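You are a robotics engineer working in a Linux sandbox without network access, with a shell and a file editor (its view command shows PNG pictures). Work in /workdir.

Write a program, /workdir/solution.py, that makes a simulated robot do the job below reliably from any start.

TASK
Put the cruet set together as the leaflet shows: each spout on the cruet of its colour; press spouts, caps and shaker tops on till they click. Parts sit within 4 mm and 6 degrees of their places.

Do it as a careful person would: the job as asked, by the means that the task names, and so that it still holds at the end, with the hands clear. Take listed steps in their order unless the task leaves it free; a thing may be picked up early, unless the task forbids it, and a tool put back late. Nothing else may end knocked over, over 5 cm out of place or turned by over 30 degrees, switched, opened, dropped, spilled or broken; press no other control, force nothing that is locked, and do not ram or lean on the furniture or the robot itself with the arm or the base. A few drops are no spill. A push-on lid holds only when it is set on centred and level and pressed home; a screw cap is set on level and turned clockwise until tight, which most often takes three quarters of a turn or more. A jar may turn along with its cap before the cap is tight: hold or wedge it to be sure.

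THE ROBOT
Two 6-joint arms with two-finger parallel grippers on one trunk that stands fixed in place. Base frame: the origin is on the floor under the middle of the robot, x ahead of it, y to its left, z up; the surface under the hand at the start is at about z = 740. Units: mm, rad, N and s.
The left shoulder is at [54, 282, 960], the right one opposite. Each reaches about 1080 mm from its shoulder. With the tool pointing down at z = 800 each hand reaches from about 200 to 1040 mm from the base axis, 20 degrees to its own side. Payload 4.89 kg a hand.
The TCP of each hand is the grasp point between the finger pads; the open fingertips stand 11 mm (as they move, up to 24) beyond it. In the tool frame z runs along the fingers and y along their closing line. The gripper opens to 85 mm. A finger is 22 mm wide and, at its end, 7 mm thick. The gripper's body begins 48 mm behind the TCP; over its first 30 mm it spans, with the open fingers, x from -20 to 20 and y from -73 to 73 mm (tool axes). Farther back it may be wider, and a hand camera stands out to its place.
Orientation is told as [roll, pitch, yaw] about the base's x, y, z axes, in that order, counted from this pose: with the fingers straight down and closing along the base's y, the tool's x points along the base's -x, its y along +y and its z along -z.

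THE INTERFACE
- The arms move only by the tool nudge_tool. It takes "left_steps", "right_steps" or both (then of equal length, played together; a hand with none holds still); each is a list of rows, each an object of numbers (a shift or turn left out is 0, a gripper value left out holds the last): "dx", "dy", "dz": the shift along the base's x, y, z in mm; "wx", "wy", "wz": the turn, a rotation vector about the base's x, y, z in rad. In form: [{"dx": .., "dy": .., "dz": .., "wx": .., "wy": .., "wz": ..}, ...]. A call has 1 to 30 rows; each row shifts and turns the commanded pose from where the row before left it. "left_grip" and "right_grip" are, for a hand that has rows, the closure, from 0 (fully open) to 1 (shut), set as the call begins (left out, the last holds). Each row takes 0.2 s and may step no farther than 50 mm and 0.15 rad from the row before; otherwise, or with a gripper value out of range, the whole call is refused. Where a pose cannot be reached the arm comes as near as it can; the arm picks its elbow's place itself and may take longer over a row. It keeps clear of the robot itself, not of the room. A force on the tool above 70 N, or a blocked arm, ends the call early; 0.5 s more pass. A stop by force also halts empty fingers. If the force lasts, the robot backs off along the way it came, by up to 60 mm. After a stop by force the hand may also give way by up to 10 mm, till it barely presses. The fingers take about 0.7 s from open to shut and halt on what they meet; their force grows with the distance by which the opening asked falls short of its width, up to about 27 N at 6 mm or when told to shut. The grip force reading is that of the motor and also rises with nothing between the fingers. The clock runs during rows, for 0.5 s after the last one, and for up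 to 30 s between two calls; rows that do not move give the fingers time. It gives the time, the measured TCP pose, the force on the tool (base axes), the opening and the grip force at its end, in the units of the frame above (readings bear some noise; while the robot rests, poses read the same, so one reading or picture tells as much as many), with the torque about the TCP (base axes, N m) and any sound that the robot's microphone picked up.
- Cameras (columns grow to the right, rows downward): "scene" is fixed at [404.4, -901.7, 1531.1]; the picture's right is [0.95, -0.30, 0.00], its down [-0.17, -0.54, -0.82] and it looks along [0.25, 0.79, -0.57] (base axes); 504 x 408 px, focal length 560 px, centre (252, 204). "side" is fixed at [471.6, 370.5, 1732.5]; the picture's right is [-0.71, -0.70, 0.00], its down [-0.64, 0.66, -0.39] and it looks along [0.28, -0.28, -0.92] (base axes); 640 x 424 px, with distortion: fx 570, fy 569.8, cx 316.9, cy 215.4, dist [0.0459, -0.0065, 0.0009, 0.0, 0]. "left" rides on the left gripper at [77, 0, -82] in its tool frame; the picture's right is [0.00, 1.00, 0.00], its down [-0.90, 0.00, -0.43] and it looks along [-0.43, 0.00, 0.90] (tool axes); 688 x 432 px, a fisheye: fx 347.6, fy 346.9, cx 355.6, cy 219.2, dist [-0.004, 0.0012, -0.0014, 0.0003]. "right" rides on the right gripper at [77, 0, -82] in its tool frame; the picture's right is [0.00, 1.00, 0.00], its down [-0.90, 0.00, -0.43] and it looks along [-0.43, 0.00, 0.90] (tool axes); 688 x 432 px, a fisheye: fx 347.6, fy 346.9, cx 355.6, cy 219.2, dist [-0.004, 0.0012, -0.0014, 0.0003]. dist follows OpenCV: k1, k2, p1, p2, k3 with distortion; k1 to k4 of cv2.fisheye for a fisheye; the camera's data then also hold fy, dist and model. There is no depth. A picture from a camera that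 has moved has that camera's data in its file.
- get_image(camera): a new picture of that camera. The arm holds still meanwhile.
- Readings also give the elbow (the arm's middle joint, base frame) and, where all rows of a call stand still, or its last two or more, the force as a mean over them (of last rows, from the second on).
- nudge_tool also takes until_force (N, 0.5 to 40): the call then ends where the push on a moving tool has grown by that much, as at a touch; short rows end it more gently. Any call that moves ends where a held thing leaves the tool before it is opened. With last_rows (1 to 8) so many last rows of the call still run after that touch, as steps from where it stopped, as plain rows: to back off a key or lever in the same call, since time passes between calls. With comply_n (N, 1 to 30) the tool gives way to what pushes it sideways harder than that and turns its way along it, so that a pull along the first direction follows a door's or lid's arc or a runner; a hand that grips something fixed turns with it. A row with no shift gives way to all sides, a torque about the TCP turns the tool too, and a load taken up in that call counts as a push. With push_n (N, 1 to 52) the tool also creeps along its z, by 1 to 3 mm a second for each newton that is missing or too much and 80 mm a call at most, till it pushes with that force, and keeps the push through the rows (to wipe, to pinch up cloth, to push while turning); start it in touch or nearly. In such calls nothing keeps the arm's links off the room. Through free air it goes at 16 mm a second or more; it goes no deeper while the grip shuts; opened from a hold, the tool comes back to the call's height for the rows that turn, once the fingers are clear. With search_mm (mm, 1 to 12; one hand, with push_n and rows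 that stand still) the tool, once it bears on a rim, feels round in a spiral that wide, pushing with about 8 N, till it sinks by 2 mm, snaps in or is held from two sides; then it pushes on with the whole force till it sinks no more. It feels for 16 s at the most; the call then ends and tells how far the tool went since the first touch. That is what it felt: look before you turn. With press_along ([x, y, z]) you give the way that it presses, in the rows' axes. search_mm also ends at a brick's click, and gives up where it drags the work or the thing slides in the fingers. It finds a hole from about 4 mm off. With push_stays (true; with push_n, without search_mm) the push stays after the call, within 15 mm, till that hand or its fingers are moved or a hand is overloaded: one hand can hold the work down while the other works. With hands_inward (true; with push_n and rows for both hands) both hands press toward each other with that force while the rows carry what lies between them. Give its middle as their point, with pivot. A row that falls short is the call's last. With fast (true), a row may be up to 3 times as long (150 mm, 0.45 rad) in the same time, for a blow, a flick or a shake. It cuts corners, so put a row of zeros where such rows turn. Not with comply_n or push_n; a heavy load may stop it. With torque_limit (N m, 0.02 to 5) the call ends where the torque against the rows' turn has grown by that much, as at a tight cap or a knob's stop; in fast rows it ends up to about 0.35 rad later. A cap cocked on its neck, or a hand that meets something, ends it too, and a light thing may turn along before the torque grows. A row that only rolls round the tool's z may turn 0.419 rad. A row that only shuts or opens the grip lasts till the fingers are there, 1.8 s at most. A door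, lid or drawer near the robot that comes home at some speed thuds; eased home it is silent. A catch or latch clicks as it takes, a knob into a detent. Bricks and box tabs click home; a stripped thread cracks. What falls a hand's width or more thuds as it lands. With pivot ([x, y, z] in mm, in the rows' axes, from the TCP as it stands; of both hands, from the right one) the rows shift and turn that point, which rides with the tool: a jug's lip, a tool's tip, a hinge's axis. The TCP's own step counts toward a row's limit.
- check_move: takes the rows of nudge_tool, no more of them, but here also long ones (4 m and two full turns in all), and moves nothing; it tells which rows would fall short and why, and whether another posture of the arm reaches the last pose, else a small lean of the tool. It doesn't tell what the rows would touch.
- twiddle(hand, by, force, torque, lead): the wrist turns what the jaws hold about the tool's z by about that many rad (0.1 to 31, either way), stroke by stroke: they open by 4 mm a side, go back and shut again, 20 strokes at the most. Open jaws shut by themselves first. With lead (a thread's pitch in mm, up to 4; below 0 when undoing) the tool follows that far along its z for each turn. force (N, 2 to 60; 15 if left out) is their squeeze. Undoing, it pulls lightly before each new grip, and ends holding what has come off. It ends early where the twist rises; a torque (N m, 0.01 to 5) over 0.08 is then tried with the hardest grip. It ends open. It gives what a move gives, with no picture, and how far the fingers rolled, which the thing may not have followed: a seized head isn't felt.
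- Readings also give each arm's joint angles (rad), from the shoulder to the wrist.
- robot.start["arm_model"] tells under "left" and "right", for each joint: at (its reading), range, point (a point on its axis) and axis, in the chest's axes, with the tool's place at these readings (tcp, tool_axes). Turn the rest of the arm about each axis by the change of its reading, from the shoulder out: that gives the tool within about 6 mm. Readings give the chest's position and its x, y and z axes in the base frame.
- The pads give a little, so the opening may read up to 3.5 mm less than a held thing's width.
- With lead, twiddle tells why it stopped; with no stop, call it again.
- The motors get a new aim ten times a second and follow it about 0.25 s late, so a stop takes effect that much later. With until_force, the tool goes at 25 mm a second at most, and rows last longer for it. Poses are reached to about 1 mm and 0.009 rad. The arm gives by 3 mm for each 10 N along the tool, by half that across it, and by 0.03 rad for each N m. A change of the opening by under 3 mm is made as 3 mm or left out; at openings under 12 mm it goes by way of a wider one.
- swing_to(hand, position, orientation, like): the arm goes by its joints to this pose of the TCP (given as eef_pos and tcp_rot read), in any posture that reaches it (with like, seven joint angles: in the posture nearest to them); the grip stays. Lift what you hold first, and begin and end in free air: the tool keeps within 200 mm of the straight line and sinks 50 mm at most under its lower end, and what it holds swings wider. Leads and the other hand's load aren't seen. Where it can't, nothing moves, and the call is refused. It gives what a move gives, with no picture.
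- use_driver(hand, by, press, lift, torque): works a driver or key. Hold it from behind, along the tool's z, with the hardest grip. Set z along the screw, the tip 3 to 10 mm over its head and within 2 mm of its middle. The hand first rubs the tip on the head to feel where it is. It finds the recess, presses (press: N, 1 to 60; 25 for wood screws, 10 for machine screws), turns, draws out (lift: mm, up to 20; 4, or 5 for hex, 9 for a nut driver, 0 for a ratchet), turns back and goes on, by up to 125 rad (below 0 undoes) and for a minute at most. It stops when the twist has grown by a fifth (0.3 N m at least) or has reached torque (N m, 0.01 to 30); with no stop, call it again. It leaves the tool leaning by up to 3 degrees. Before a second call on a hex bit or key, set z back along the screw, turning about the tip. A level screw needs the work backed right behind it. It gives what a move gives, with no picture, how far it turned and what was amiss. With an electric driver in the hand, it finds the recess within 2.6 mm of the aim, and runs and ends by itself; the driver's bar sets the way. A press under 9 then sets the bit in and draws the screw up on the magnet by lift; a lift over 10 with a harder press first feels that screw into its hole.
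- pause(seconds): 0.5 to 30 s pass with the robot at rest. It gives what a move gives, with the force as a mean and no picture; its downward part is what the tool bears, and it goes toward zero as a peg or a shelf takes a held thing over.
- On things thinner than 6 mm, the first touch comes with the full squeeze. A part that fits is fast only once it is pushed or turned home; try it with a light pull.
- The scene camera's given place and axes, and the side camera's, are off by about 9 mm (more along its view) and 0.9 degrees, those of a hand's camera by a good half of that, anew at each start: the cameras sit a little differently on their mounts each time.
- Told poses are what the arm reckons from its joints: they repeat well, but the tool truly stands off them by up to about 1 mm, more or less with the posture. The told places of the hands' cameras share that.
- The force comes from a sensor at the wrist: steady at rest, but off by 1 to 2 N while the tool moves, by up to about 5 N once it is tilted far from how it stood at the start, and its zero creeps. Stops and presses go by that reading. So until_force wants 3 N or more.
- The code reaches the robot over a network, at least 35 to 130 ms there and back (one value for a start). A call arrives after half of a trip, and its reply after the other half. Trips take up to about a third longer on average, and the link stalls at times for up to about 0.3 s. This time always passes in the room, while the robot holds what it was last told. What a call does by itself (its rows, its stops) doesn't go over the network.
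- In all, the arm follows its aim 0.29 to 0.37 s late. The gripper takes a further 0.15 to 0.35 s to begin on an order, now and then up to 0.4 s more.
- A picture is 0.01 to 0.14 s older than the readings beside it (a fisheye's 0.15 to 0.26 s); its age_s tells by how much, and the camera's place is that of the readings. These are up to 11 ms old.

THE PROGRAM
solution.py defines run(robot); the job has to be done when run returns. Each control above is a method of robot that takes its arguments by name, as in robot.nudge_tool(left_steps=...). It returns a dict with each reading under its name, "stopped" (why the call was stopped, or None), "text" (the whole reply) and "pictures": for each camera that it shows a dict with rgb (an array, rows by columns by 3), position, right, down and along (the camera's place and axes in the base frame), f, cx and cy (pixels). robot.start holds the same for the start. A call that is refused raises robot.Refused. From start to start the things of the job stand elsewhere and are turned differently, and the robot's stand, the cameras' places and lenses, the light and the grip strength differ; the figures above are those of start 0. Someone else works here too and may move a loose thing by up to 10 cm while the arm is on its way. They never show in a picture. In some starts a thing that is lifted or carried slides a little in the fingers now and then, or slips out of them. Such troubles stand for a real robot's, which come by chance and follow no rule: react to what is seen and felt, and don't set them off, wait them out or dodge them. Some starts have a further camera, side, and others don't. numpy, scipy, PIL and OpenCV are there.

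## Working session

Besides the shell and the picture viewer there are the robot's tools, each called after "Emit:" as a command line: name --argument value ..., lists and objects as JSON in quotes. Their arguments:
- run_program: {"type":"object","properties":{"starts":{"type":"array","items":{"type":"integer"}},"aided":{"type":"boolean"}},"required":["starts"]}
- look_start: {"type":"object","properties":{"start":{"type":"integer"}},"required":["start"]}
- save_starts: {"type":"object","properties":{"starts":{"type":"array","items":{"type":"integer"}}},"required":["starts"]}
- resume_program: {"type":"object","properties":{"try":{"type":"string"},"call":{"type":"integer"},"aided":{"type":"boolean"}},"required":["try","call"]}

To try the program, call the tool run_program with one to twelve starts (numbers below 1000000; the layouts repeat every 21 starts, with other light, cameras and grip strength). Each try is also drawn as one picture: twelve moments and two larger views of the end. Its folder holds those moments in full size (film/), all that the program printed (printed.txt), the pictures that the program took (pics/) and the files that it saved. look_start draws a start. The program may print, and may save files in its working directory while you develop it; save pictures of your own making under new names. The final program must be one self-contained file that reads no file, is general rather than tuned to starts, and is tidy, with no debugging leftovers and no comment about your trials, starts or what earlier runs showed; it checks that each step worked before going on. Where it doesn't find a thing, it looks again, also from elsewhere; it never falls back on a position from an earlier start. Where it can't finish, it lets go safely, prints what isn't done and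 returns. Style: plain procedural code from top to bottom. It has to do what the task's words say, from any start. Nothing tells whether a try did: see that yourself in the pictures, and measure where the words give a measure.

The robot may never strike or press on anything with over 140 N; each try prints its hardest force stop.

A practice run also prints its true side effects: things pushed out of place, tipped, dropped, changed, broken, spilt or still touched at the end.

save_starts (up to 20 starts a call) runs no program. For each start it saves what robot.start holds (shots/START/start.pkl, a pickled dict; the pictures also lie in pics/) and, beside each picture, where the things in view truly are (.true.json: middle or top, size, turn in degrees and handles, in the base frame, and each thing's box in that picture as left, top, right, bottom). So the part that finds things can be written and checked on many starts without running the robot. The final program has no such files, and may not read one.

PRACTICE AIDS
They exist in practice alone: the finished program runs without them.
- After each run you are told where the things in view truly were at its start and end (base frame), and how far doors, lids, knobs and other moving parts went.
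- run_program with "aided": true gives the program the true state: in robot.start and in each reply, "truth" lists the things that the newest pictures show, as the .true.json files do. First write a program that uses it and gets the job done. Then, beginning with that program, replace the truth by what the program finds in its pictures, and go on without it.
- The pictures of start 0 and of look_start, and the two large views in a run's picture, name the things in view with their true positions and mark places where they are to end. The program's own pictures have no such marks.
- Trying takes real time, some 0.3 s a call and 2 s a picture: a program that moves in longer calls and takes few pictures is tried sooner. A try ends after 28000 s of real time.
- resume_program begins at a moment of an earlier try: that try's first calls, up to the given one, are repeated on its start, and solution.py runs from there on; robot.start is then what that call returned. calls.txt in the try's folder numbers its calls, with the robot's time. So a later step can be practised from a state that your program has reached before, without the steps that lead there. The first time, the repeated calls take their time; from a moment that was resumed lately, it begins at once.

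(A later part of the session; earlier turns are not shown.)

View /workdir/runs/024_start59/film.png

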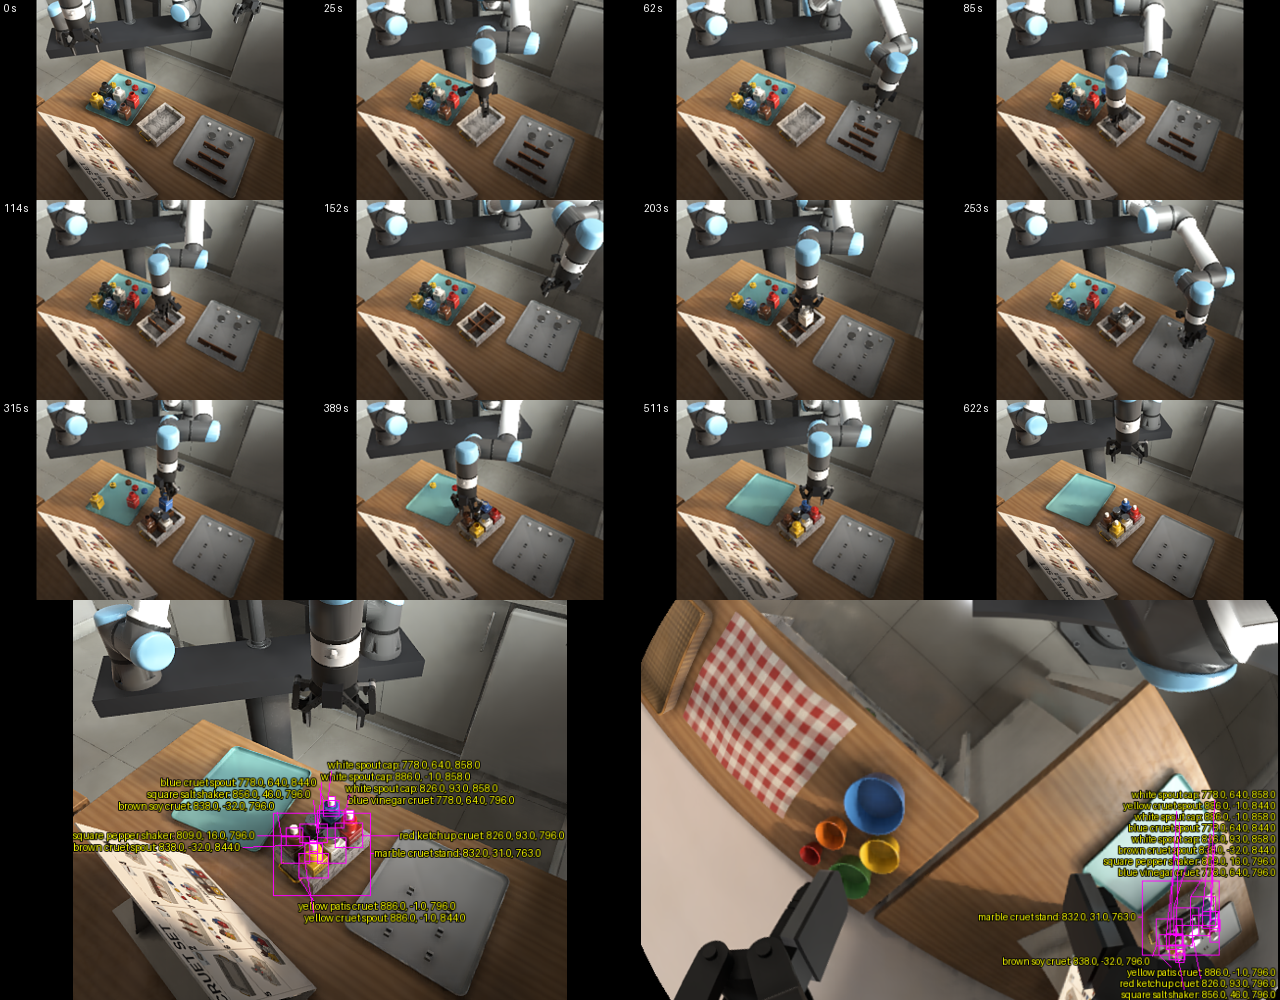

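```bash
cd /workdir && ls runs/024_start59/v*.png | tail -2; python3 - <<'E'
import cv2,glob,numpy as np
f=sorted(glob.glob('runs/024_start59/v*.png'))
a=cv2.imread(f[-1]); a=cv2.resize(a[40:400,130:570],None,fx=2,fy=2,interpolation=cv2.INTER_CUBIC)
b=cv2.imread('shots/1/pics/000_scene.png'); h,w=b.shape[:2]; b=b[0:215,255:504]; b=cv2.resize(b,None,fx=720/215,fy=720/215,interpolation=cv2.INTER_CUBIC)
cv2.imwrite('v/a.png',np.hstack([a,b[:720]]))
E
```

```text
runs/024_start59/v076.png
runs/024_start59/v077.png
```

View /workdir/v/a.png

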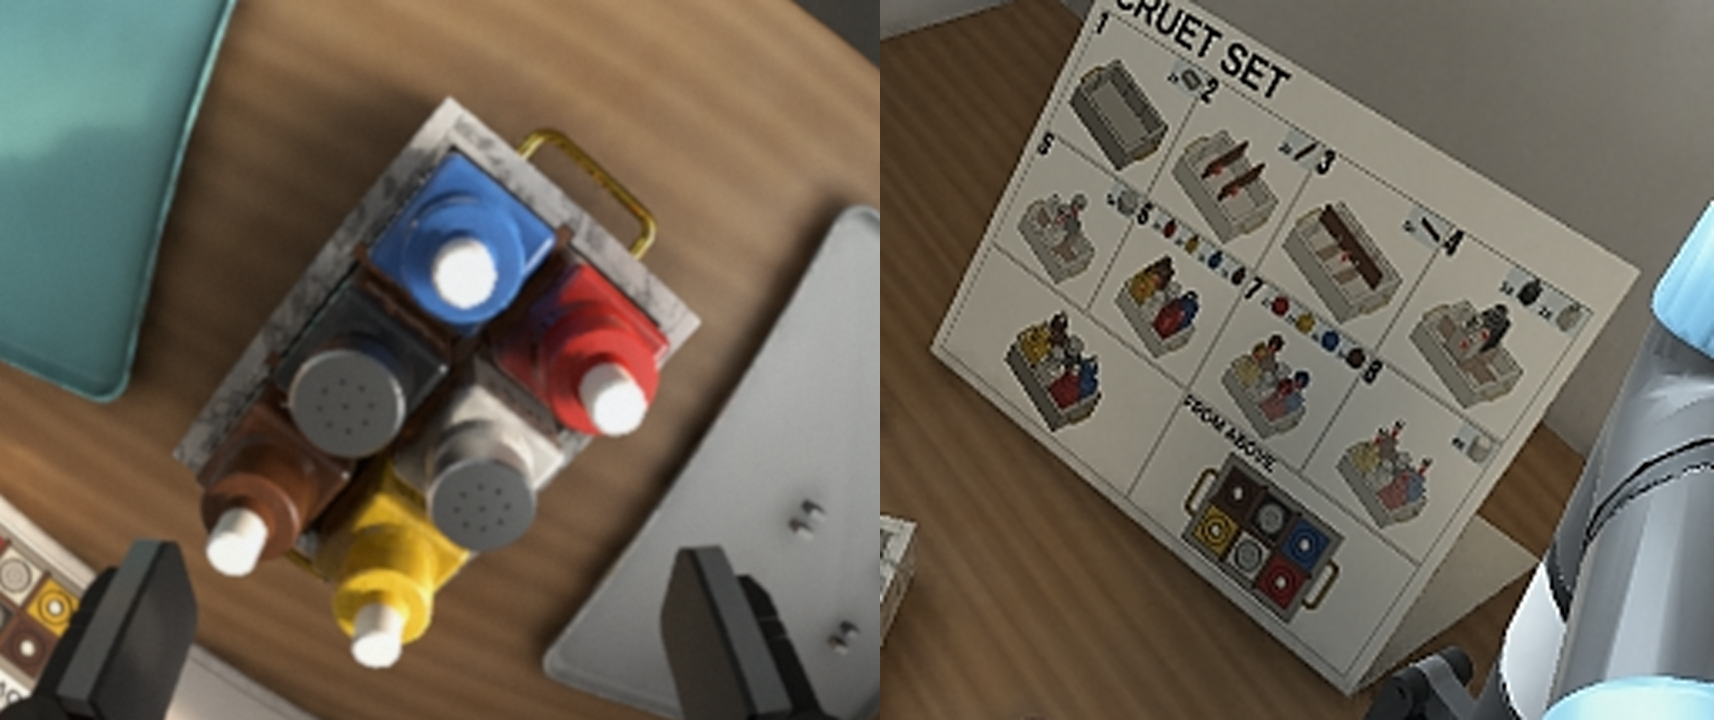

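Emit:
run_program --starts '[67,68,69,70,71,72,73,74,75,76,77,78]' --aided false

```text
start 67: the program ran to its end; ended at 586 s after 357 calls; force stops 0; side effects: none; picture: runs/025_start67/film.png
truly, at the start (base frame, mm): marble cruet stand middle [430.0, 514.0, 763.0], turned -46.0 degrees; short divider middle [456.0, 825.0, 761.0], turned -78.0 degrees; short divider middle [510.0, 836.0, 761.0], turned -78.0 degrees; long divider middle [563.0, 847.0, 761.0], turned -78.0 degrees; brown soy cruet middle [540.0, 315.0, 788.0], turned -88.0 degrees; blue vinegar cruet middle [535.0, 221.0, 788.0], turned 165.0 degrees; yellow patis cruet middle [547.0, 156.0, 788.0], turned -88.0 degrees; red ketchup cruet middle [460.0, 312.0, 788.0], turned -88.0 degrees; square salt shaker middle [463.0, 232.0, 788.0], turned -88.0 degrees; square pepper shaker middle [467.0, 152.0, 788.0], turned -88.0 degrees; brown cruet spout middle [381.0, 204.0, 760.0], turned 86.0 degrees; white spout cap middle [335.0, 875.0, 752.0], turned -78.0 degrees; blue cruet spout middle [355.0, 315.0, 760.0], turned -88.0 degrees; white spout cap middle [345.0, 827.0, 752.0], turned -78.0 degrees; yellow cruet spout middle [362.0, 141.0, 760.0], turned -88.0 degrees; white spout cap middle [355.0, 778.0, 752.0], turned -78.0 degrees
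truly, at the end (base frame, mm): marble cruet stand middle [430.0, 514.0, 763.0], turned -46.0 degrees; short divider middle [449.0, 493.0, 769.0], turned -136.0 degrees; short divider middle [410.0, 534.0, 769.0], turned -136.0 degrees; long divider middle [430.0, 513.0, 769.0], turned -46.0 degrees; brown soy cruet middle [450.0, 454.0, 796.0], turned -47.0 degrees; blue vinegar cruet middle [371.0, 535.0, 796.0], turned -136.0 degrees; yellow patis cruet middle [489.0, 493.0, 796.0], turned -45.0 degrees; red ketchup cruet middle [412.0, 575.0, 796.0], turned -46.0 degrees; square salt shaker middle [451.0, 533.0, 796.0], turned -46.0 degrees; square pepper shaker middle [410.0, 495.0, 796.0], turned -45.0 degrees; brown cruet spout middle [450.0, 454.0, 844.0], turned 130.0 degrees; white spout cap middle [412.0, 575.0, 858.0], turned -107.0 degrees; blue cruet spout middle [371.0, 535.0, 844.0], turned -59.0 degrees; white spout cap middle [489.0, 493.0, 858.0], turned -123.0 degrees; yellow cruet spout middle [489.0, 493.0, 844.0], turned -28.0 degrees; white spout cap middle [371.0, 535.0, 858.0], turned -110.0 degrees
The cruet set is put together.

start 68: the program ran to its end; ended at 585 s after 365 calls; force stops 0; side effects: none; picture: runs/025_start68/film.png
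truly, at the start (base frame, mm): marble cruet stand middle [839.0, 172.0, 763.0], turned 164.0 degrees; short divider middle [1020.0, 394.0, 761.0], turned -133.0 degrees; short divider middle [1060.0, 357.0, 761.0], turned -133.0 degrees; long divider middle [1101.0, 320.0, 761.0], turned -133.0 degrees; brown soy cruet middle [739.0, -9.0, 788.0], turned -135.0 degrees; blue vinegar cruet middle [682.0, -65.0, 788.0], turned -135.0 degrees; yellow patis cruet middle [625.0, -121.0, 788.0], turned -135.0 degrees; red ketchup cruet middle [682.0, 48.0, 788.0], turned -135.0 degrees; square salt shaker middle [620.0, -17.0, 788.0], turned 51.0 degrees; square pepper shaker middle [569.0, -65.0, 788.0], turned -135.0 degrees; brown cruet spout middle [465.0, 28.0, 760.0], turned 128.0 degrees; white spout cap middle [992.0, 523.0, 752.0], turned -133.0 degrees; blue cruet spout middle [613.0, 127.0, 760.0], turned -135.0 degrees; white spout cap middle [958.0, 486.0, 752.0], turned -133.0 degrees; yellow cruet spout middle [516.0, -27.0, 760.0], turned 120.0 degrees; white spout cap middle [924.0, 449.0, 752.0], turned -133.0 degrees
truly, at the end (base frame, mm): marble cruet stand middle [839.0, 172.0, 763.0], turned 164.0 degrees; short divider middle [866.0, 165.0, 769.0], turned -106.0 degrees; short divider middle [812.0, 180.0, 769.0], turned -106.0 degrees; long divider middle [838.0, 172.0, 769.0], turned -16.0 degrees; brown soy cruet middle [885.0, 129.0, 796.0], turned -106.0 degrees; blue vinegar cruet middle [779.0, 160.0, 796.0], turned -106.0 degrees; yellow patis cruet middle [901.0, 183.0, 796.0], turned -105.0 degrees; red ketchup cruet middle [793.0, 213.0, 796.0], turned -105.0 degrees; square salt shaker middle [847.0, 199.0, 796.0], turned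 74.0 degrees; square pepper shaker middle [831.0, 145.0, 796.0], turned -106.0 degrees; brown cruet spout middle [885.0, 129.0, 844.0], turned 144.0 degrees; white spout cap middle [793.0, 213.0, 858.0], turned -149.0 degrees; blue cruet spout middle [779.0, 160.0, 844.0], turned -137.0 degrees; white spout cap middle [901.0, 183.0, 858.0], turned -150.0 degrees; yellow cruet spout middle [901.0, 183.0, 844.0], turned 149.0 degrees; white spout cap middle [779.0, 160.0, 858.0], turned -150.0 degrees
The cruet set is put together.

start 69: the program ran to its end; ended at 619 s after 386 calls; force stops 0; side effects: none; picture: runs/025_start69/film.png
truly, at the start (base frame, mm): marble cruet stand middle [863.0, 18.0, 763.0], turned -137.0 degrees; short divider middle [1028.0, 252.0, 761.0], turned -138.0 degrees; short divider middle [1065.0, 212.0, 761.0], turned -138.0 degrees; long divider middle [1102.0, 171.0, 761.0], turned -138.0 degrees; brown soy cruet middle [757.0, -156.0, 788.0], turned -135.0 degrees; blue vinegar cruet middle [700.0, -212.0, 788.0], turned -135.0 degrees; yellow patis cruet middle [643.0, -269.0, 788.0], turned -135.0 degrees; red ketchup cruet middle [700.0, -99.0, 788.0], turned -135.0 degrees; square salt shaker middle [626.0, -114.0, 788.0], turned 134.0 degrees; square pepper shaker middle [587.0, -212.0, 788.0], turned -135.0 degrees; brown cruet spout middle [486.0, -105.0, 760.0], turned -170.0 degrees; white spout cap middle [1011.0, 383.0, 752.0], turned -138.0 degrees; blue cruet spout middle [631.0, -20.0, 760.0], turned -135.0 degrees; white spout cap middle [974.0, 349.0, 752.0], turned -138.0 degrees; yellow cruet spout middle [571.0, -49.0, 760.0], turned -56.0 degrees; white spout cap middle [937.0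, 316.0, 752.0], turned -138.0 degrees
truly, at the end (base frame, mm): marble cruet stand middle [863.0, 18.0, 763.0], turned -137.0 degrees; short divider middle [842.0, -1.0, 769.0], turned 133.0 degrees; short divider middle [883.0, 37.0, 769.0], turned 133.0 degrees; long divider middle [862.0, 18.0, 769.0], turned -137.0 degrees; brown soy cruet middle [803.0, 0.0, 796.0], turned -138.0 degrees; blue vinegar cruet middle [885.0, 76.0, 796.0], turned -137.0 degrees; yellow patis cruet middle [841.0, -40.0, 796.0], turned -137.0 degrees; red ketchup cruet middle [923.0, 36.0, 796.0], turned -137.0 degrees; square salt shaker middle [882.0, -2.0, 796.0], turned 132.0 degrees; square pepper shaker middle [844.0, 38.0, 796.0], turned -137.0 degrees; brown cruet spout middle [803.0, 0.0, 844.0], turned -131.0 degrees; white spout cap middle [923.0, 36.0, 858.0], turned -156.0 degrees; blue cruet spout middle [885.0, 76.0, 844.0], turned -120.0 degrees; white spout cap middle [841.0, -40.0, 858.0], turned -171.0 degrees; yellow cruet spout middle [841.0, -40.0, 844.0], turned -44.0 degrees; white spout cap middle [885.0, 76.0, 858.0], turned -153.0 degrees
The cruet set is put together.

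start 70: the program ran to its end; ended at 622 s after 410 calls; force stops 0; side effects: none; picture: runs/025_start70/film.png
truly, at the start (base frame, mm): marble cruet stand middle [805.0, 136.0, 763.0], turned -151.0 degrees; short divider middle [1010.0, 379.0, 761.0], turned -125.0 degrees; short divider middle [1055.0, 348.0, 761.0], turned -125.0 degrees; long divider middle [1100.0, 316.0, 761.0], turned -125.0 degrees; brown soy cruet middle [700.0, -39.0, 788.0], turned -133.0 degrees; blue vinegar cruet middle [645.0, -97.0, 788.0], turned -133.0 degrees; yellow patis cruet middle [590.0, -156.0, 788.0], turned -133.0 degrees; red ketchup cruet middle [642.0, 16.0, 788.0], turned -133.0 degrees; square salt shaker middle [587.0, -42.0, 788.0], turned -133.0 degrees; square pepper shaker middle [532.0, -101.0, 788.0], turned -133.0 degrees; brown cruet spout middle [491.0, 8.0, 760.0], turned -133.0 degrees; white spout cap middle [964.0, 502.0, 752.0], turned -125.0 degrees; blue cruet spout middle [570.0, 93.0, 760.0], turned -133.0 degrees; white spout cap middle [936.0, 462.0, 752.0], turned -125.0 degrees; yellow cruet spout middle [472.0, -80.0, 760.0], turned 58.0 degrees; white spout cap middle [907.0, 421.0, 752.0], turned -125.0 degrees
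truly, at the end (base frame, mm): marble cruet stand middle [805.0, 136.0, 763.0], turned -151.0 degrees; short divider middle [780.0, 122.0, 769.0], turned 119.0 degrees; short divider middle [829.0, 149.0, 769.0], turned -61.0 degrees; long divider middle [804.0, 136.0, 769.0], turned -151.0 degrees; brown soy cruet middle [743.0, 133.0, 796.0], turned -63.0 degrees; blue vinegar cruet middle [841.0, 187.0, 796.0], turned -151.0 degrees; yellow patis cruet middle [770.0, 83.0, 796.0], turned -152.0 degrees; red ketchup cruet middle [868.0, 138.0, 796.0], turned -152.0 degrees; square salt shaker middle [819.0, 111.0, 796.0], turned -152.0 degrees; square pepper shaker middle [792.0, 160.0, 796.0], turned -152.0 degrees; brown cruet spout middle [743.0, 133.0, 844.0], turned -106.0 degrees; white spout cap middle [868.0, 138.0, 858.0], turned -157.0 degrees; blue cruet spout middle [841.0, 187.0, 844.0], turned -119.0 degrees; white spout cap middle [770.0, 83.0, 858.0], turned 177.0 degrees; yellow cruet spout middle [770.0, 83.0, 844.0], turned 86.0 degrees; white spout cap middle [841.0, 187.0, 858.0], turned -141.0 degrees
The cruet set is put together.

start 71: the program ran to its end; ended at 605 s after 371 calls; force stops 0; side effects: none; picture: runs/025_start71/film.png
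truly, at the start (base frame, mm): marble cruet stand middle [800.0, 58.0, 763.0], turned 121.0 degrees; short divider middle [1013.0, 295.0, 761.0], turned -140.0 degrees; short divider middle [1048.0, 252.0, 761.0], turned -140.0 degrees; long divider middle [1083.0, 210.0, 761.0], turned -140.0 degrees; brown soy cruet middle [705.0, -112.0, 788.0], turned -130.0 degrees; blue vinegar cruet middle [653.0, -173.0, 788.0], turned -130.0 degrees; yellow patis cruet middle [601.0, -234.0, 788.0], turned -130.0 degrees; red ketchup cruet middle [644.0, -60.0, 788.0], turned -130.0 degrees; square salt shaker middle [592.0, -121.0, 788.0], turned -130.0 degrees; square pepper shaker middle [540.0, -182.0, 788.0], turned -130.0 degrees; brown cruet spout middle [494.0, -75.0, 760.0], turned -130.0 degrees; white spout cap middle [1002.0, 426.0, 752.0], turned -140.0 degrees; blue cruet spout middle [569.0, 13.0, 760.0], turned -130.0 degrees; white spout cap middle [963.0, 394.0, 752.0], turned -140.0 degrees; yellow cruet spout middle [456.0, -119.0, 760.0], turned -130.0 degrees; white spout cap middle [925.0, 362.0, 752.0], turned -140.0 degrees
truly, at the end (base frame, mm): marble cruet stand middle [800.0, 58.0, 763.0], turned 121.0 degrees; short divider middle [814.0, 34.0, 769.0], turned -149.0 degrees; short divider middle [785.0, 81.0, 769.0], turned -148.0 degrees; long divider middle [800.0, 58.0, 769.0], turned -59.0 degrees; brown soy cruet middle [805.0, -5.0, 796.0], turned -150.0 degrees; blue vinegar cruet middle [747.0, 91.0, 796.0], turned -148.0 degrees; yellow patis cruet middle [853.0, 25.0, 796.0], turned -59.0 degrees; red ketchup cruet middle [795.0, 120.0, 796.0], turned -149.0 degrees; square salt shaker middle [824.0, 73.0, 796.0], turned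 -57.0 degrees; square pepper shaker middle [777.0, 44.0, 796.0], turned -149.0 degrees; brown cruet spout middle [805.0, -5.0, 844.0], turned -146.0 degrees; white spout cap middle [795.0, 120.0, 858.0], turned -170.0 degrees; blue cruet spout middle [747.0, 91.0, 844.0], turned -145.0 degrees; white spout cap middle [853.0, 25.0, 858.0], turned -170.0 degrees; yellow cruet spout middle [853.0, 25.0, 844.0], turned -99.0 degrees; white spout cap middle [747.0, 91.0, 858.0], turned -152.0 degrees
The cruet set is put together.

start 72: the program ran to its end; ended at 601 s after 377 calls; force stops 0; side effects: none; picture: runs/025_start72/film.png
truly, at the start (base frame, mm): marble cruet stand middle [824.0, -20.0, 763.0], turned -64.0 degrees; short divider middle [1023.0, 247.0, 761.0], turned -138.0 degrees; short divider middle [1060.0, 206.0, 761.0], turned -138.0 degrees; long divider middle [1097.0, 165.0, 761.0], turned -138.0 degrees; brown soy cruet middle [692.0, -171.0, 788.0], turned -131.0 degrees; blue vinegar cruet middle [639.0, -232.0, 788.0], turned -131.0 degrees; yellow patis cruet middle [587.0, -292.0, 788.0], turned -131.0 degrees; red ketchup cruet middle [631.0, -119.0, 788.0], turned -131.0 degrees; square salt shaker middle [579.0, -179.0, 788.0], turned -131.0 degrees; square pepper shaker middle [526.0, -240.0, 788.0], turned -131.0 degrees; brown cruet spout middle [480.0, -133.0, 760.0], turned -131.0 degrees; white spout cap middle [1006.0, 377.0, 752.0], turned -138.0 degrees; blue cruet spout middle [556.0, -45.0, 760.0], turned -131.0 degrees; white spout cap middle [969.0, 344.0, 752.0], turned -138.0 degrees; yellow cruet spout middle [426.0, -180.0, 760.0], turned -36.0 degrees; white spout cap middle [932.0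, 310.0, 752.0], turned -138.0 degrees
truly, at the end (base frame, mm): marble cruet stand middle [824.0, -20.0, 763.0], turned -64.0 degrees; short divider middle [836.0, -45.0, 769.0], turned -155.0 degrees; short divider middle [812.0, 5.0, 769.0], turned -154.0 degrees; long divider middle [824.0, -19.0, 769.0], turned 116.0 degrees; brown soy cruet middle [823.0, -83.0, 796.0], turned -155.0 degrees; blue vinegar cruet middle [775.0, 18.0, 796.0], turned -153.0 degrees; yellow patis cruet middle [874.0, -59.0, 796.0], turned -154.0 degrees; red ketchup cruet middle [825.0, 42.0, 796.0], turned -64.0 degrees; square salt shaker middle [849.0, -8.0, 796.0], turned -63.0 degrees; square pepper shaker middle [799.0, -33.0, 796.0], turned -155.0 degrees; brown cruet spout middle [823.0, -83.0, 844.0], turned -108.0 degrees; white spout cap middle [825.0, 42.0, 858.0], turned -158.0 degrees; blue cruet spout middle [775.0, 18.0, 844.0], turned -113.0 degrees; white spout cap middle [874.0, -59.0, 858.0], turned -159.0 degrees; yellow cruet spout middle [874.0, -59.0, 844.0], turned 2.0 degrees; white spout cap middle [775.0, 18.0, 858.0], turned -156.0 degrees
The cruet set is put together.

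start 73: the program ran to its end; ended at 500 s after 138 calls; force stops 0; side effects: cruet spout vinegar on the floor; picture: runs/025_start73/film.png
truly, at the start (base frame, mm): marble cruet stand middle [733.0, 73.0, 763.0], turned -152.0 degrees; short divider middle [991.0, 239.0, 761.0], turned -136.0 degrees; short divider middle [1029.0, 199.0, 761.0], turned -136.0 degrees; long divider middle [1068.0, 160.0, 761.0], turned -136.0 degrees; brown soy cruet middle [663.0, -151.0, 788.0], turned -136.0 degrees; blue vinegar cruet middle [606.0, -207.0, 788.0], turned -136.0 degrees; yellow patis cruet middle [549.0, -263.0, 788.0], turned -136.0 degrees; red ketchup cruet middle [607.0, -94.0, 788.0], turned -136.0 degrees; square salt shaker middle [572.0, -152.0, 788.0], turned 144.0 degrees; square pepper shaker middle [493.0, -206.0, 788.0], turned -136.0 degrees; brown cruet spout middle [456.0, -95.0, 760.0], turned -136.0 degrees; white spout cap middle [970.0, 369.0, 752.0], turned -136.0 degrees; blue cruet spout middle [539.0, -14.0, 760.0], turned -136.0 degrees; white spout cap middle [934.0, 334.0, 752.0], turned -136.0 degrees; yellow cruet spout middle [395.0, -130.0, 760.0], turned -134.0 degrees; white spout cap middle [898.0, 299.0, 752.0], turned -136.0 degrees
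truly, at the end (base frame, mm): marble cruet stand middle [733.0, 73.0, 763.0], turned -152.0 degrees; short divider middle [708.0, 61.0, 769.0], turned 118.0 degrees; short divider middle [758.0, 87.0, 769.0], turned 118.0 degrees; long divider middle [733.0, 74.0, 769.0], turned -152.0 degrees; brown soy cruet middle [663.0, -151.0, 788.0], turned -136.0 degrees; blue vinegar cruet middle [606.0, -207.0, 788.0], turned -136.0 degrees; yellow patis cruet middle [549.0, -263.0, 788.0], turned -136.0 degrees; red ketchup cruet middle [608.0, -95.0, 788.0], turned -136.0 degrees; square salt shaker middle [572.0, -152.0, 788.0], turned 144.0 degrees; square pepper shaker middle [568.0, -22.0, 772.0], turned -150.0 degrees; brown cruet spout middle [456.0, -95.0, 760.0], turned -136.0 degrees; white spout cap middle [971.0, 368.0, 752.0], turned -136.0 degrees; blue cruet spout middle [592.0, -25.0, 18.0], turned 50.0 degrees; white spout cap middle [935.0, 333.0, 752.0], turned -136.0 degrees; yellow cruet spout middle [395.0, -130.0, 760.0], turned -134.0 degrees; white spout cap middle [899.0, 298.0, 752.0], turned -136.0 degrees
Not done: black bottle, white bottle, black shaker top, white shaker top, brown bottle, blue bottle, yellow bottle, red bottle, brown spout, blue spout, yellow spout, red spout, brown spout cap, blue spout cap, yellow spout cap, red spout cap.

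start 74: the program ran to its end; ended at 595 s after 378 calls; force stops 0; side effects: none; picture: runs/025_start74/film.png
truly, at the start (base frame, mm): marble cruet stand middle [778.0, 175.0, 763.0], turned -30.0 degrees; short divider middle [1034.0, 376.0, 761.0], turned -133.0 degrees; short divider middle [1074.0, 339.0, 761.0], turned -133.0 degrees; long divider middle [1115.0, 301.0, 761.0], turned -133.0 degrees; brown soy cruet middle [731.0, -47.0, 788.0], turned -128.0 degrees; blue vinegar cruet middle [663.0, -101.0, 788.0], turned 42.0 degrees; yellow patis cruet middle [633.0, -174.0, 788.0], turned -128.0 degrees; red ketchup cruet middle [668.0, 2.0, 788.0], turned -128.0 degrees; square salt shaker middle [594.0, -47.0, 788.0], turned 14.0 degrees; square pepper shaker middle [570.0, -124.0, 788.0], turned -128.0 degrees; brown cruet spout middle [518.0, -20.0, 760.0], turned -128.0 degrees; white spout cap middle [1005.0, 504.0, 752.0], turned -133.0 degrees; blue cruet spout middle [590.0, 72.0, 760.0], turned -128.0 degrees; white spout cap middle [971.0, 467.0, 752.0], turned -133.0 degrees; yellow cruet spout middle [497.0, -101.0, 760.0], turned -2.0 degrees; white spout cap middle [937.0, 431.0, 752.0], turned -133.0 degrees
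truly, at the end (base frame, mm): marble cruet stand middle [778.0, 175.0, 763.0], turned -30.0 degrees; short divider middle [802.0, 161.0, 769.0], turned -120.0 degrees; short divider middle [753.0, 189.0, 769.0], turned -120.0 degrees; long divider middle [778.0, 175.0, 769.0], turned -30.0 degrees; brown soy cruet middle [813.0, 123.0, 796.0], turned -120.0 degrees; blue vinegar cruet middle [716.0, 179.0, 796.0], turned 60.0 degrees; yellow patis cruet middle [840.0, 172.0, 796.0], turned -120.0 degrees; red ketchup cruet middle [743.0, 227.0, 796.0], turned -120.0 degrees; square salt shaker middle [793.0, 200.0, 796.0], turned 60.0 degrees; square pepper shaker middle [765.0, 151.0, 796.0], turned -120.0 degrees; brown cruet spout middle [813.0, 123.0, 844.0], turned -124.0 degrees; white spout cap middle [743.0, 227.0, 858.0], turned -149.0 degrees; blue cruet spout middle [716.0, 179.0, 844.0], turned -113.0 degrees; white spout cap middle [840.0, 172.0, 858.0], turned -148.0 degrees; yellow cruet spout middle [840.0, 172.0, 844.0], turned 43.0 degrees; white spout cap middle [716.0, 179.0, 858.0], turned -148.0 degrees
The cruet set is put together.

start 75: the program ran to its end; ended at 622 s after 370 calls; force stops 0; side effects: none; picture: runs/025_start75/film.png
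truly, at the start (base frame, mm): marble cruet stand middle [764.0, 96.0, 763.0], turned -139.0 degrees; short divider middle [997.0, 276.0, 761.0], turned -137.0 degrees; short divider middle [1034.0, 236.0, 761.0], turned -137.0 degrees; long divider middle [1071.0, 195.0, 761.0], turned -137.0 degrees; brown soy cruet middle [718.0, -127.0, 788.0], turned -136.0 degrees; blue vinegar cruet middle [660.0, -162.0, 788.0], turned 138.0 degrees; yellow patis cruet middle [603.0, -238.0, 788.0], turned -136.0 degrees; red ketchup cruet middle [663.0, -69.0, 788.0], turned -136.0 degrees; square salt shaker middle [605.0, -125.0, 788.0], turned -136.0 degrees; square pepper shaker middle [489.0, -135.0, 788.0], turned 138.0 degrees; brown cruet spout middle [512.0, -69.0, 760.0], turned -136.0 degrees; white spout cap middle [979.0, 406.0, 752.0], turned -137.0 degrees; blue cruet spout middle [596.0, 11.0, 760.0], turned -136.0 degrees; white spout cap middle [942.0, 373.0, 752.0], turned -137.0 degrees; yellow cruet spout middle [442.0, -86.0, 760.0], turned -80.0 degrees; white spout cap middle [905.0, 339.0, 752.0], turned -137.0 degrees
truly, at the end (base frame, mm): marble cruet stand middle [764.0, 96.0, 763.0], turned -139.0 degrees; short divider middle [743.0, 78.0, 769.0], turned 131.0 degrees; short divider middle [785.0, 114.0, 769.0], turned 131.0 degrees; long divider middle [765.0, 96.0, 769.0], turned -140.0 degrees; brown soy cruet middle [704.0, 81.0, 796.0], turned -139.0 degrees; blue vinegar cruet middle [789.0, 154.0, 796.0], turned 131.0 degrees; yellow patis cruet middle [740.0, 38.0, 796.0], turned -139.0 degrees; red ketchup cruet middle [825.0, 112.0, 796.0], turned -140.0 degrees; square salt shaker middle [782.0, 75.0, 796.0], turned -139.0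 degrees; square pepper shaker middle [746.0, 117.0, 796.0], turned 130.0 degrees; brown cruet spout middle [704.0, 81.0, 844.0], turned -110.0 degrees; white spout cap middle [825.0, 112.0, 858.0], turned -157.0 degrees; blue cruet spout middle [789.0, 154.0, 844.0], turned -124.0 degrees; white spout cap middle [740.0, 38.0, 858.0], turned -158.0 degrees; yellow cruet spout middle [740.0, 38.0, 844.0], turned -40.0 degrees; white spout cap middle [789.0, 154.0, 858.0], turned -155.0 degrees
The cruet set is put together.

start 76: the program ran to its end; ended at 563 s after 337 calls; force stops 0; side effects: none; picture: runs/025_start76/film.png
truly, at the start (base frame, mm): marble cruet stand middle [547.0, 510.0, 763.0], turned 175.0 degrees; short divider middle [511.0, 822.0, 761.0], turned -97.0 degrees; short divider middle [566.0, 815.0, 761.0], turned -97.0 degrees; long divider middle [620.0, 808.0, 761.0], turned -97.0 degrees; brown soy cruet middle [573.0, 312.0, 788.0], turned -92.0 degrees; blue vinegar cruet middle [570.0, 232.0, 788.0], turned -92.0 degrees; yellow patis cruet middle [568.0, 152.0, 788.0], turned -92.0 degrees; red ketchup cruet middle [493.0, 314.0, 788.0], turned -92.0 degrees; square salt shaker middle [491.0, 235.0, 788.0], turned -92.0 degrees; square pepper shaker middle [498.0, 151.0, 788.0], turned -160.0 degrees; brown cruet spout middle [385.0, 209.0, 760.0], turned -92.0 degrees; white spout cap middle [413.0, 910.0, 752.0], turned -97.0 degrees; blue cruet spout middle [388.0, 325.0, 760.0], turned -92.0 degrees; white spout cap middle [407.0, 861.0, 752.0], turned -97.0 degrees; yellow cruet spout middle [365.0, 146.0, 760.0], turned 33.0 degrees; white spout cap middle [401.0, 811.0, 752.0], turned -97.0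 degrees
truly, at the end (base frame, mm): marble cruet stand middle [547.0, 510.0, 763.0], turned 175.0 degrees; short divider middle [575.0, 507.0, 769.0], turned -95.0 degrees; short divider middle [520.0, 512.0, 769.0], turned -95.0 degrees; long divider middle [548.0, 510.0, 769.0], turned 175.0 degrees; brown soy cruet middle [601.0, 478.0, 796.0], turned -96.0 degrees; blue vinegar cruet middle [489.0, 486.0, 796.0], turned -94.0 degrees; yellow patis cruet middle [606.0, 532.0, 796.0], turned -5.0 degrees; red ketchup cruet middle [494.0, 543.0, 796.0], turned -95.0 degrees; square salt shaker middle [550.0, 538.0, 796.0], turned -5.0 degrees; square pepper shaker middle [545.0, 481.0, 796.0], turned -96.0 degrees; brown cruet spout middle [601.0, 478.0, 844.0], turned -54.0 degrees; white spout cap middle [494.0, 543.0, 858.0], turned -132.0 degrees; blue cruet spout middle [489.0, 486.0, 844.0], turned -67.0 degrees; white spout cap middle [606.0, 532.0, 858.0], turned -133.0 degrees; yellow cruet spout middle [606.0, 532.0, 844.0], turned 72.0 degrees; white spout cap middle [489.0, 486.0, 858.0], turned -133.0 degrees
The cruet set is put together.

start 77: the program ran to its end; ended at 569 s after 343 calls; force stops 0; side effects: none; picture: runs/025_start77/film.png
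truly, at the start (base frame, mm): marble cruet stand middle [486.0, 563.0, 763.0], turned -24.0 degrees; short divider middle [450.0, 878.0, 761.0], turned -95.0 degrees; short divider middle [504.0, 874.0, 761.0], turned -95.0 degrees; long divider middle [559.0, 869.0, 761.0], turned -95.0 degrees; brown soy cruet middle [528.0, 369.0, 788.0], turned -90.0 degrees; blue vinegar cruet middle [527.0, 289.0, 788.0], turned -90.0 degrees; yellow patis cruet middle [536.0, 221.0, 788.0], turned 110.0 degrees; red ketchup cruet middle [448.0, 369.0, 788.0], turned -90.0 degrees; square salt shaker middle [447.0, 289.0, 788.0], turned -90.0 degrees; square pepper shaker middle [447.0, 209.0, 788.0], turned -90.0 degrees; brown cruet spout middle [309.0, 189.0, 760.0], turned -109.0 degrees; white spout cap middle [348.0, 963.0, 752.0], turned -95.0 degrees; blue cruet spout middle [343.0, 377.0, 760.0], turned -90.0 degrees; white spout cap middle [344.0, 913.0, 752.0], turned -95.0 degrees; yellow cruet spout middle [378.0, 205.0, 760.0], turned 128.0 degrees; white spout cap middle [340.0, 863.0, 752.0], turned -95.0 degrees
truly, at the end (base frame, mm): marble cruet stand middle [486.0, 563.0, 763.0], turned -24.0 degrees; short divider middle [512.0, 551.0, 769.0], turned -114.0 degrees; short divider middle [461.0, 574.0, 769.0], turned -115.0 degrees; long divider middle [486.0, 563.0, 769.0], turned 156.0 degrees; brown soy cruet middle [526.0, 514.0, 796.0], turned -114.0 degrees; blue vinegar cruet middle [425.0, 561.0, 796.0], turned -25.0 degrees; yellow patis cruet middle [549.0, 565.0, 796.0], turned 155.0 degrees; red ketchup cruet middle [447.0, 611.0, 796.0], turned -24.0 degrees; square salt shaker middle [499.0, 588.0, 796.0], turned -24.0 degrees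; square pepper shaker middle [475.0, 537.0, 796.0], turned -24.0 degrees; brown cruet spout middle [526.0, 514.0, 844.0], turned -104.0 degrees; white spout cap middle [447.0, 611.0, 858.0], turned -119.0 degrees; blue cruet spout middle [425.0, 561.0, 844.0], turned -70.0 degrees; white spout cap middle [549.0, 565.0, 858.0], turned -133.0 degrees; yellow cruet spout middle [549.0, 565.0, 844.0], turned 178.0 degrees; white spout cap middle [425.0, 561.0, 858.0], turned -120.0 degrees
The cruet set is put together.

start 78: the program ran to its end; ended at 1153 s after 382 calls; force stops 0; side effects: none; picture: runs/025_start78/film.png
truly, at the start (base frame, mm): marble cruet stand middle [787.0, -67.0, 763.0], turned 146.0 degrees; short divider middle [959.0, 182.0, 761.0], turned -157.0 degrees; short divider middle [981.0, 131.0, 761.0], turned -157.0 degrees; long divider middle [1003.0, 81.0, 761.0], turned -157.0 degrees; brown soy cruet middle [689.0, -219.0, 788.0], turned -134.0 degrees; blue vinegar cruet middle [633.0, -277.0, 788.0], turned -134.0 degrees; yellow patis cruet middle [594.0, -342.0, 788.0], turned -134.0 degrees; red ketchup cruet middle [631.0, -164.0, 788.0], turned -134.0 degrees; square salt shaker middle [576.0, -221.0, 788.0], turned -134.0 degrees; square pepper shaker middle [518.0, -261.0, 788.0], turned 132.0 degrees; brown cruet spout middle [480.0, -169.0, 760.0], turned -134.0 degrees; white spout cap middle [985.0, 311.0, 752.0], turned -157.0 degrees; blue cruet spout middle [561.0, -86.0, 760.0], turned -134.0 degrees; white spout cap middle [939.0, 291.0, 752.0], turned -157.0 degrees; yellow cruet spout middle [440.0, -211.0, 760.0], turned -134.0 degrees; white spout cap middle [893.0, 271.0, 752.0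], turned -157.0 degrees
truly, at the end (base frame, mm): marble cruet stand middle [787.0, -67.0, 763.0], turned 146.0 degrees; short divider middle [763.0, -50.0, 769.0], turned -124.0 degrees; short divider middle [809.0, -83.0, 769.0], turned -124.0 degrees; long divider middle [611.0, -39.0, 743.0], turned -43.0 degrees; brown soy cruet middle [682.0, -217.0, 788.0], turned -133.0 degrees; blue vinegar cruet middle [628.0, -275.0, 788.0], turned -133.0 degrees; yellow patis cruet middle [589.0, -340.0, 788.0], turned -134.0 degrees; red ketchup cruet middle [625.0, -161.0, 788.0], turned -134.0 degrees; square salt shaker middle [570.0, -219.0, 788.0], turned -133.0 degrees; square pepper shaker middle [513.0, -259.0, 788.0], turned 132.0 degrees; brown cruet spout middle [474.0, -167.0, 760.0], turned -134.0 degrees; white spout cap middle [985.0, 311.0, 752.0], turned -156.0 degrees; blue cruet spout middle [550.0, -88.0, 760.0], turned -135.0 degrees; white spout cap middle [939.0, 291.0, 752.0], turned -156.0 degrees; yellow cruet spout middle [434.0, -209.0, 760.0], turned -134.0 degrees; white spout cap middle [922.0, 263.0, 752.0], turned -156.0 degrees
Not done: long divider, black bottle, white bottle, black shaker top, white shaker top, brown bottle, blue bottle, yellow bottle, red bottle, brown spout, blue spout, yellow spout, red spout, brown spout cap, blue spout cap, yellow spout cap, red spout cap.
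```

```bash
cd /workdir; python3 summ.py 025 | cut -c1-330; sed -n '/===== black bottle/,$p' runs/025_start73/log.txt | grep -v "fallen?" | cut -c1-210 | head -60
```

```text
67 | 20 | brown bottle: picks 0.40,0.41 LOST resurvey | The cruet set is put together.
68 | 20 |  | The cruet set is put together.
69 | 20 | short divider 2: touch 32.2,0.2 | The cruet set is put together.
70 | 20 | brown bottle: picks 0.35,0.32,0.30 LOST LOST restand resurvey NOTE narrower hold 22.9 | The cruet set is put together.
71 | 20 |  | The cruet set is put together.
72 | 20 | blue spout: picks 0.01,0.36 resurvey | The cruet set is put together.
73 | 5 | black bottle: touch  LOST resurvey thud | Not done: black bottle, white bottle, black shaker top, white shaker top, brown bottle, blue bottle, yellow bottle, red bottle, brown spout, blue spou
74 | 20 | long divider: touch 37.0,0.3 | The cruet set is put together.
75 | 20 |  | The cruet set is put together.
76 | 20 |  | The cruet set is put together.
77 | 20 |  | The cruet set is put together.
78 | 4 | short divider 2: picks 0.42,0.20,0.44 touch 33.5,31.9,33.4,32.0,14.2,33.4,0.2 resurvey; long divider: picks 0.01,0.23,0.15,0.21,0.29 touch  LOST LOST resurvey | Not done: long divider, black bottle, white bottle, black shaker top, white shaker top, brown bottle, blue bottle, yellow bottle, red bottle, brown sp
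===== black bottle
PLAN {'yaw': 5.50, 'pitch': 0, 'along': 0, 'turn': 0.00, 'cost': 0.34}
  #83 t=155.8 n=21 d=[-396.2 -550.4   66.1] {'left_grip': 0.45} p=[492.5,-206.8,877.4] F=[-0.3,-0.5,0.7] w=46.9 
  #84 VIEW 25
PICK bottle [ 492.83 -206.22  744.16] yaw 44.6 score 0.34 n 246 [-0.45  0.77  0.  ]
  #85 t=157.3 n=3 d=[  0.    0.7 -13.9]  p=[493.0,-206.4,863.1] F=[-0.7,0.2,0.6] w=46.9 
  #86 t=159.3 n=6 d=[ -0.1   0.1 -28.8] {'until_force': 8} p=[492.8,-206.0,834.8] F=[-0.7,-0.1,0.2] w=46.9 
  #87 t=161.1 n=1 d=[0. 0. 0.] {'left_grip': 1.0} p=[492.9,-206.0,834.8] F=[-1.0,-0.2,0.7] w=33.7 
  #88 t=162.3 n=3 d=[ 0.  0. 14.]  p=[492.7,-205.9,848.9] F=[-1.1,0.0,-1.4] w=33.7 
LOST bottle [652.9   8.8 947.1]
  #89 t=164.9 n=17 d=[227.2 303.9  52.3]  p=[652.9,8.8,947.1] F=[-0.2,0.4,0.9] w=0.0 heard: thud | stopped in row 10: the held thing left the tool; the commanded pose is now the measured one
  #90 t=166.6 n=5 d=[-7.7  3.4  6.1] {'left_grip': 0.0} p=[645.4,12.0,953.7] F=[-0.3,0.0,-0.1] w=84.7 
  #91 VIEW 26
  #92 t=169.5 n=11 d=[47.1 17.3 -4.8] {'left_grip': 0.0} p=[692.2,29.9,948.7] F=[-0.9,-0.1,0.5] w=84.7 
  #93 VIEW 27
LOOSE red bottle [608.78 -95.57 744.16] yaw 44.7 score 0.34 n 261 tilt 0 [ 0.97 -0.1  -0.2 ]
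LOOSE brown bottle [ 663.66 -151.32  744.16] yaw 46.2 score 0.23 n 258 tilt 0 [ 0.25 -0.17 -0.53]
LOOSE white bottle [ 572.82 -152.91  744.16] yaw 53.3 score 0.20 n 258 tilt 0 [ 0.01 -0.06  0.58]
LOOSE yellow bottle [ 549.26 -263.54  744.16] yaw 45.1 score 0.38 n 256 tilt 0 [ 0.21 -0.89  0.08]
LOOSE blue bottle [ 606.12 -207.38  744.16] yaw 44.8 score 0.25 n 233 tilt 0 [-0.32  0.38 -0.14]
LOOSE red spout [497.87 -55.25 744.16] yaw 0.0 score 0.35 n 163 tilt 0 [ 1.06 -0.08 -0.2 ]
LOOSE brown spout [456.67 -95.9  744.16] yaw 0.0 score 0.20 n 161 tilt 0 [ 0.29 -0.2  -0.43]
LOOSE yellow spout [ 395.56 -130.94  744.16] yaw 0.0 score 0.33 n 163 tilt 0 [ 0.16 -1.04  0.39]
SURVEYED [652.9   8.8 740. ] []
  #94 t=203.2 n=15 d=[-44.5 -14.2   4.5] {'left_grip': 0.0} p=[647.9,15.0,953.7] F=[0.0,0.1,0.2] w=84.7 
  #95 VIEW 28
  #96 t=206.2 n=11 d=[49.6 -7.3 -4.8] {'left_grip': 0.0} p=[697.0,7.6,948.8] F=[-0.5,0.2,1.2] w=84.7 
  #97 VIEW 29
LOOSE red bottle [608.46 -95.71 744.16] yaw 44.7 score 0.29 n 259 tilt 0 [ 0.97 -0.1  -0.2 ]
LOOSE brown bottle [ 664.12 -151.45  744.16] yaw 43.6 score 0.26 n 226 tilt 0 [ 0.25 -0.17 -0.53]
LOOSE white bottle [ 572.82 -152.91  744.16] yaw 53.3 score 0.20 n 258 tilt 0 [ 0.01 -0.06  0.58]
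LOOSE yellow bottle [ 549.26 -263.54  744.16] yaw 45.1 score 0.38 n 256 tilt 0 [ 0.21 -0.89  0.08]
LOOSE blue bottle [ 606.12 -207.38  744.16] yaw 44.8 score 0.25 n 233 tilt 0 [-0.32  0.38 -0.14]
LOOSE red spout [497.61 -55.19 744.16] yaw 0.0 score 0.32 n 162 tilt 0 [ 1.06 -0.08 -0.2 ]
LOOSE brown spout [456.67 -95.9  744.16] yaw 0.0 score 0.20 n 161 tilt 0 [ 0.29 -0.2  -0.43]
LOOSE yellow spout [ 395.56 -130.94  744.16] yaw 0.0 score 0.33 n 163 tilt 0 [ 0.16 -1.04  0.39]
SURVEYED [652.9   8.8 740. ] []
  #98 t=240.3 n=17 d=[-160.1 -133.9    4.6] {'left_grip': 0.0} p=[537.8,-126.2,952.3] F=[0.3,0.7,0.5] w=84.7 
  #99 VIEW 30
  #100 t=243.2 n=11 d=[ 30.5 -39.6  -3.9] {'left_grip': 0.0} p=[568.1,-166.2,948.7] F=[-0.3,0.2,0.6] w=84.7 
  #101 VIEW 31
TRAY teal tray [ 536.14 -135.2   740.16] yaw 44.8 score 0.48 n 370 [-0.08 -0.59  0.  ]
LOOSE white bottle [ 571.97 -152.69  744.16] yaw 52.7 score 0.42 n 230 tilt 0 [ 0.01 -0.06  0.58]
LOOSE red bottle [608.4  -95.06 744.16] yaw 45.5 score 0.41 n 245 tilt 0 [ 0.97 -0.1  -0.2 ]
LOOSE yellow bottle [ 549.36 -263.65  744.16] yaw 45.0 score 0.31 n 262 tilt 0 [ 0.21 -0.89  0.08]
LOOSE blue bottle [ 606.36 -207.95  744.16] yaw 45.5 score 0.26 n 264 tilt 0 [-0.32  0.38 -0.14]
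LOOSE brown bottle [ 662.96 -151.04  744.16] yaw 43.1 score 0.25 n 229 tilt 0 [ 0.25 -0.17 -0.53]
LOOSE red spout [497.24 -54.86 744.16] yaw 0.0 score 0.36 n 163 tilt 0 [ 1.06 -0.08 -0.2 ]
LOOSE brown spout [455.91 -95.68 744.16] yaw 0.0 score 0.35 n 163 tilt 0 [ 0.29 -0.2  -0.43]
LOOSE yellow spout [ 395.45 -130.99  744.16] yaw 0.0 score 0.33 n 160 tilt 0 [ 0.16 -1.04  0.39]
  #102 t=274.6 n=7 d=[ 35.3 122.3 -72.7] {'left_grip': 0.0} p=[603.4,-44.3,876.3] F=[-0.3,0.4,0.3] w=84.7 
  #103 VIEW 32
  #104 t=277.5 n=11 d=[-38.9  32.5   6.8] {'left_grip': 0.0} p=[563.9,-11.4,882.4] F=[-0.2,-0.5,0.0] w=84.7 
  #105 VIEW 33
  #106 t=281.5 n=16 d=[ -8.3 -15.3   0.3] {'left_grip': 0.0} p=[556.0,-26.5,882.5] F=[-0.7,0.1,0.4] w=84.7 
  #107 VIEW 34
FALLEN bottle [589.01 -61.68 776.61] yaw 12.5 score 0.25 n 358 -> ('bottle [588.63 -62.53 772.57] yaw 22.6 score 0.12 n 707', 'middle', array([567.6 , -23.88, 772.15]), 'tilt 91')
SURVEYED [ 536.23 -134.62  740.16] []
  #108 t=292.7 n=20 d=[183.  116.8  70.7] {'left_grip': 0.0} p=[740.0,90.8,953.7] F=[-0.6,0.3,0.3] w=84.7 
  #109 VIEW 35
```

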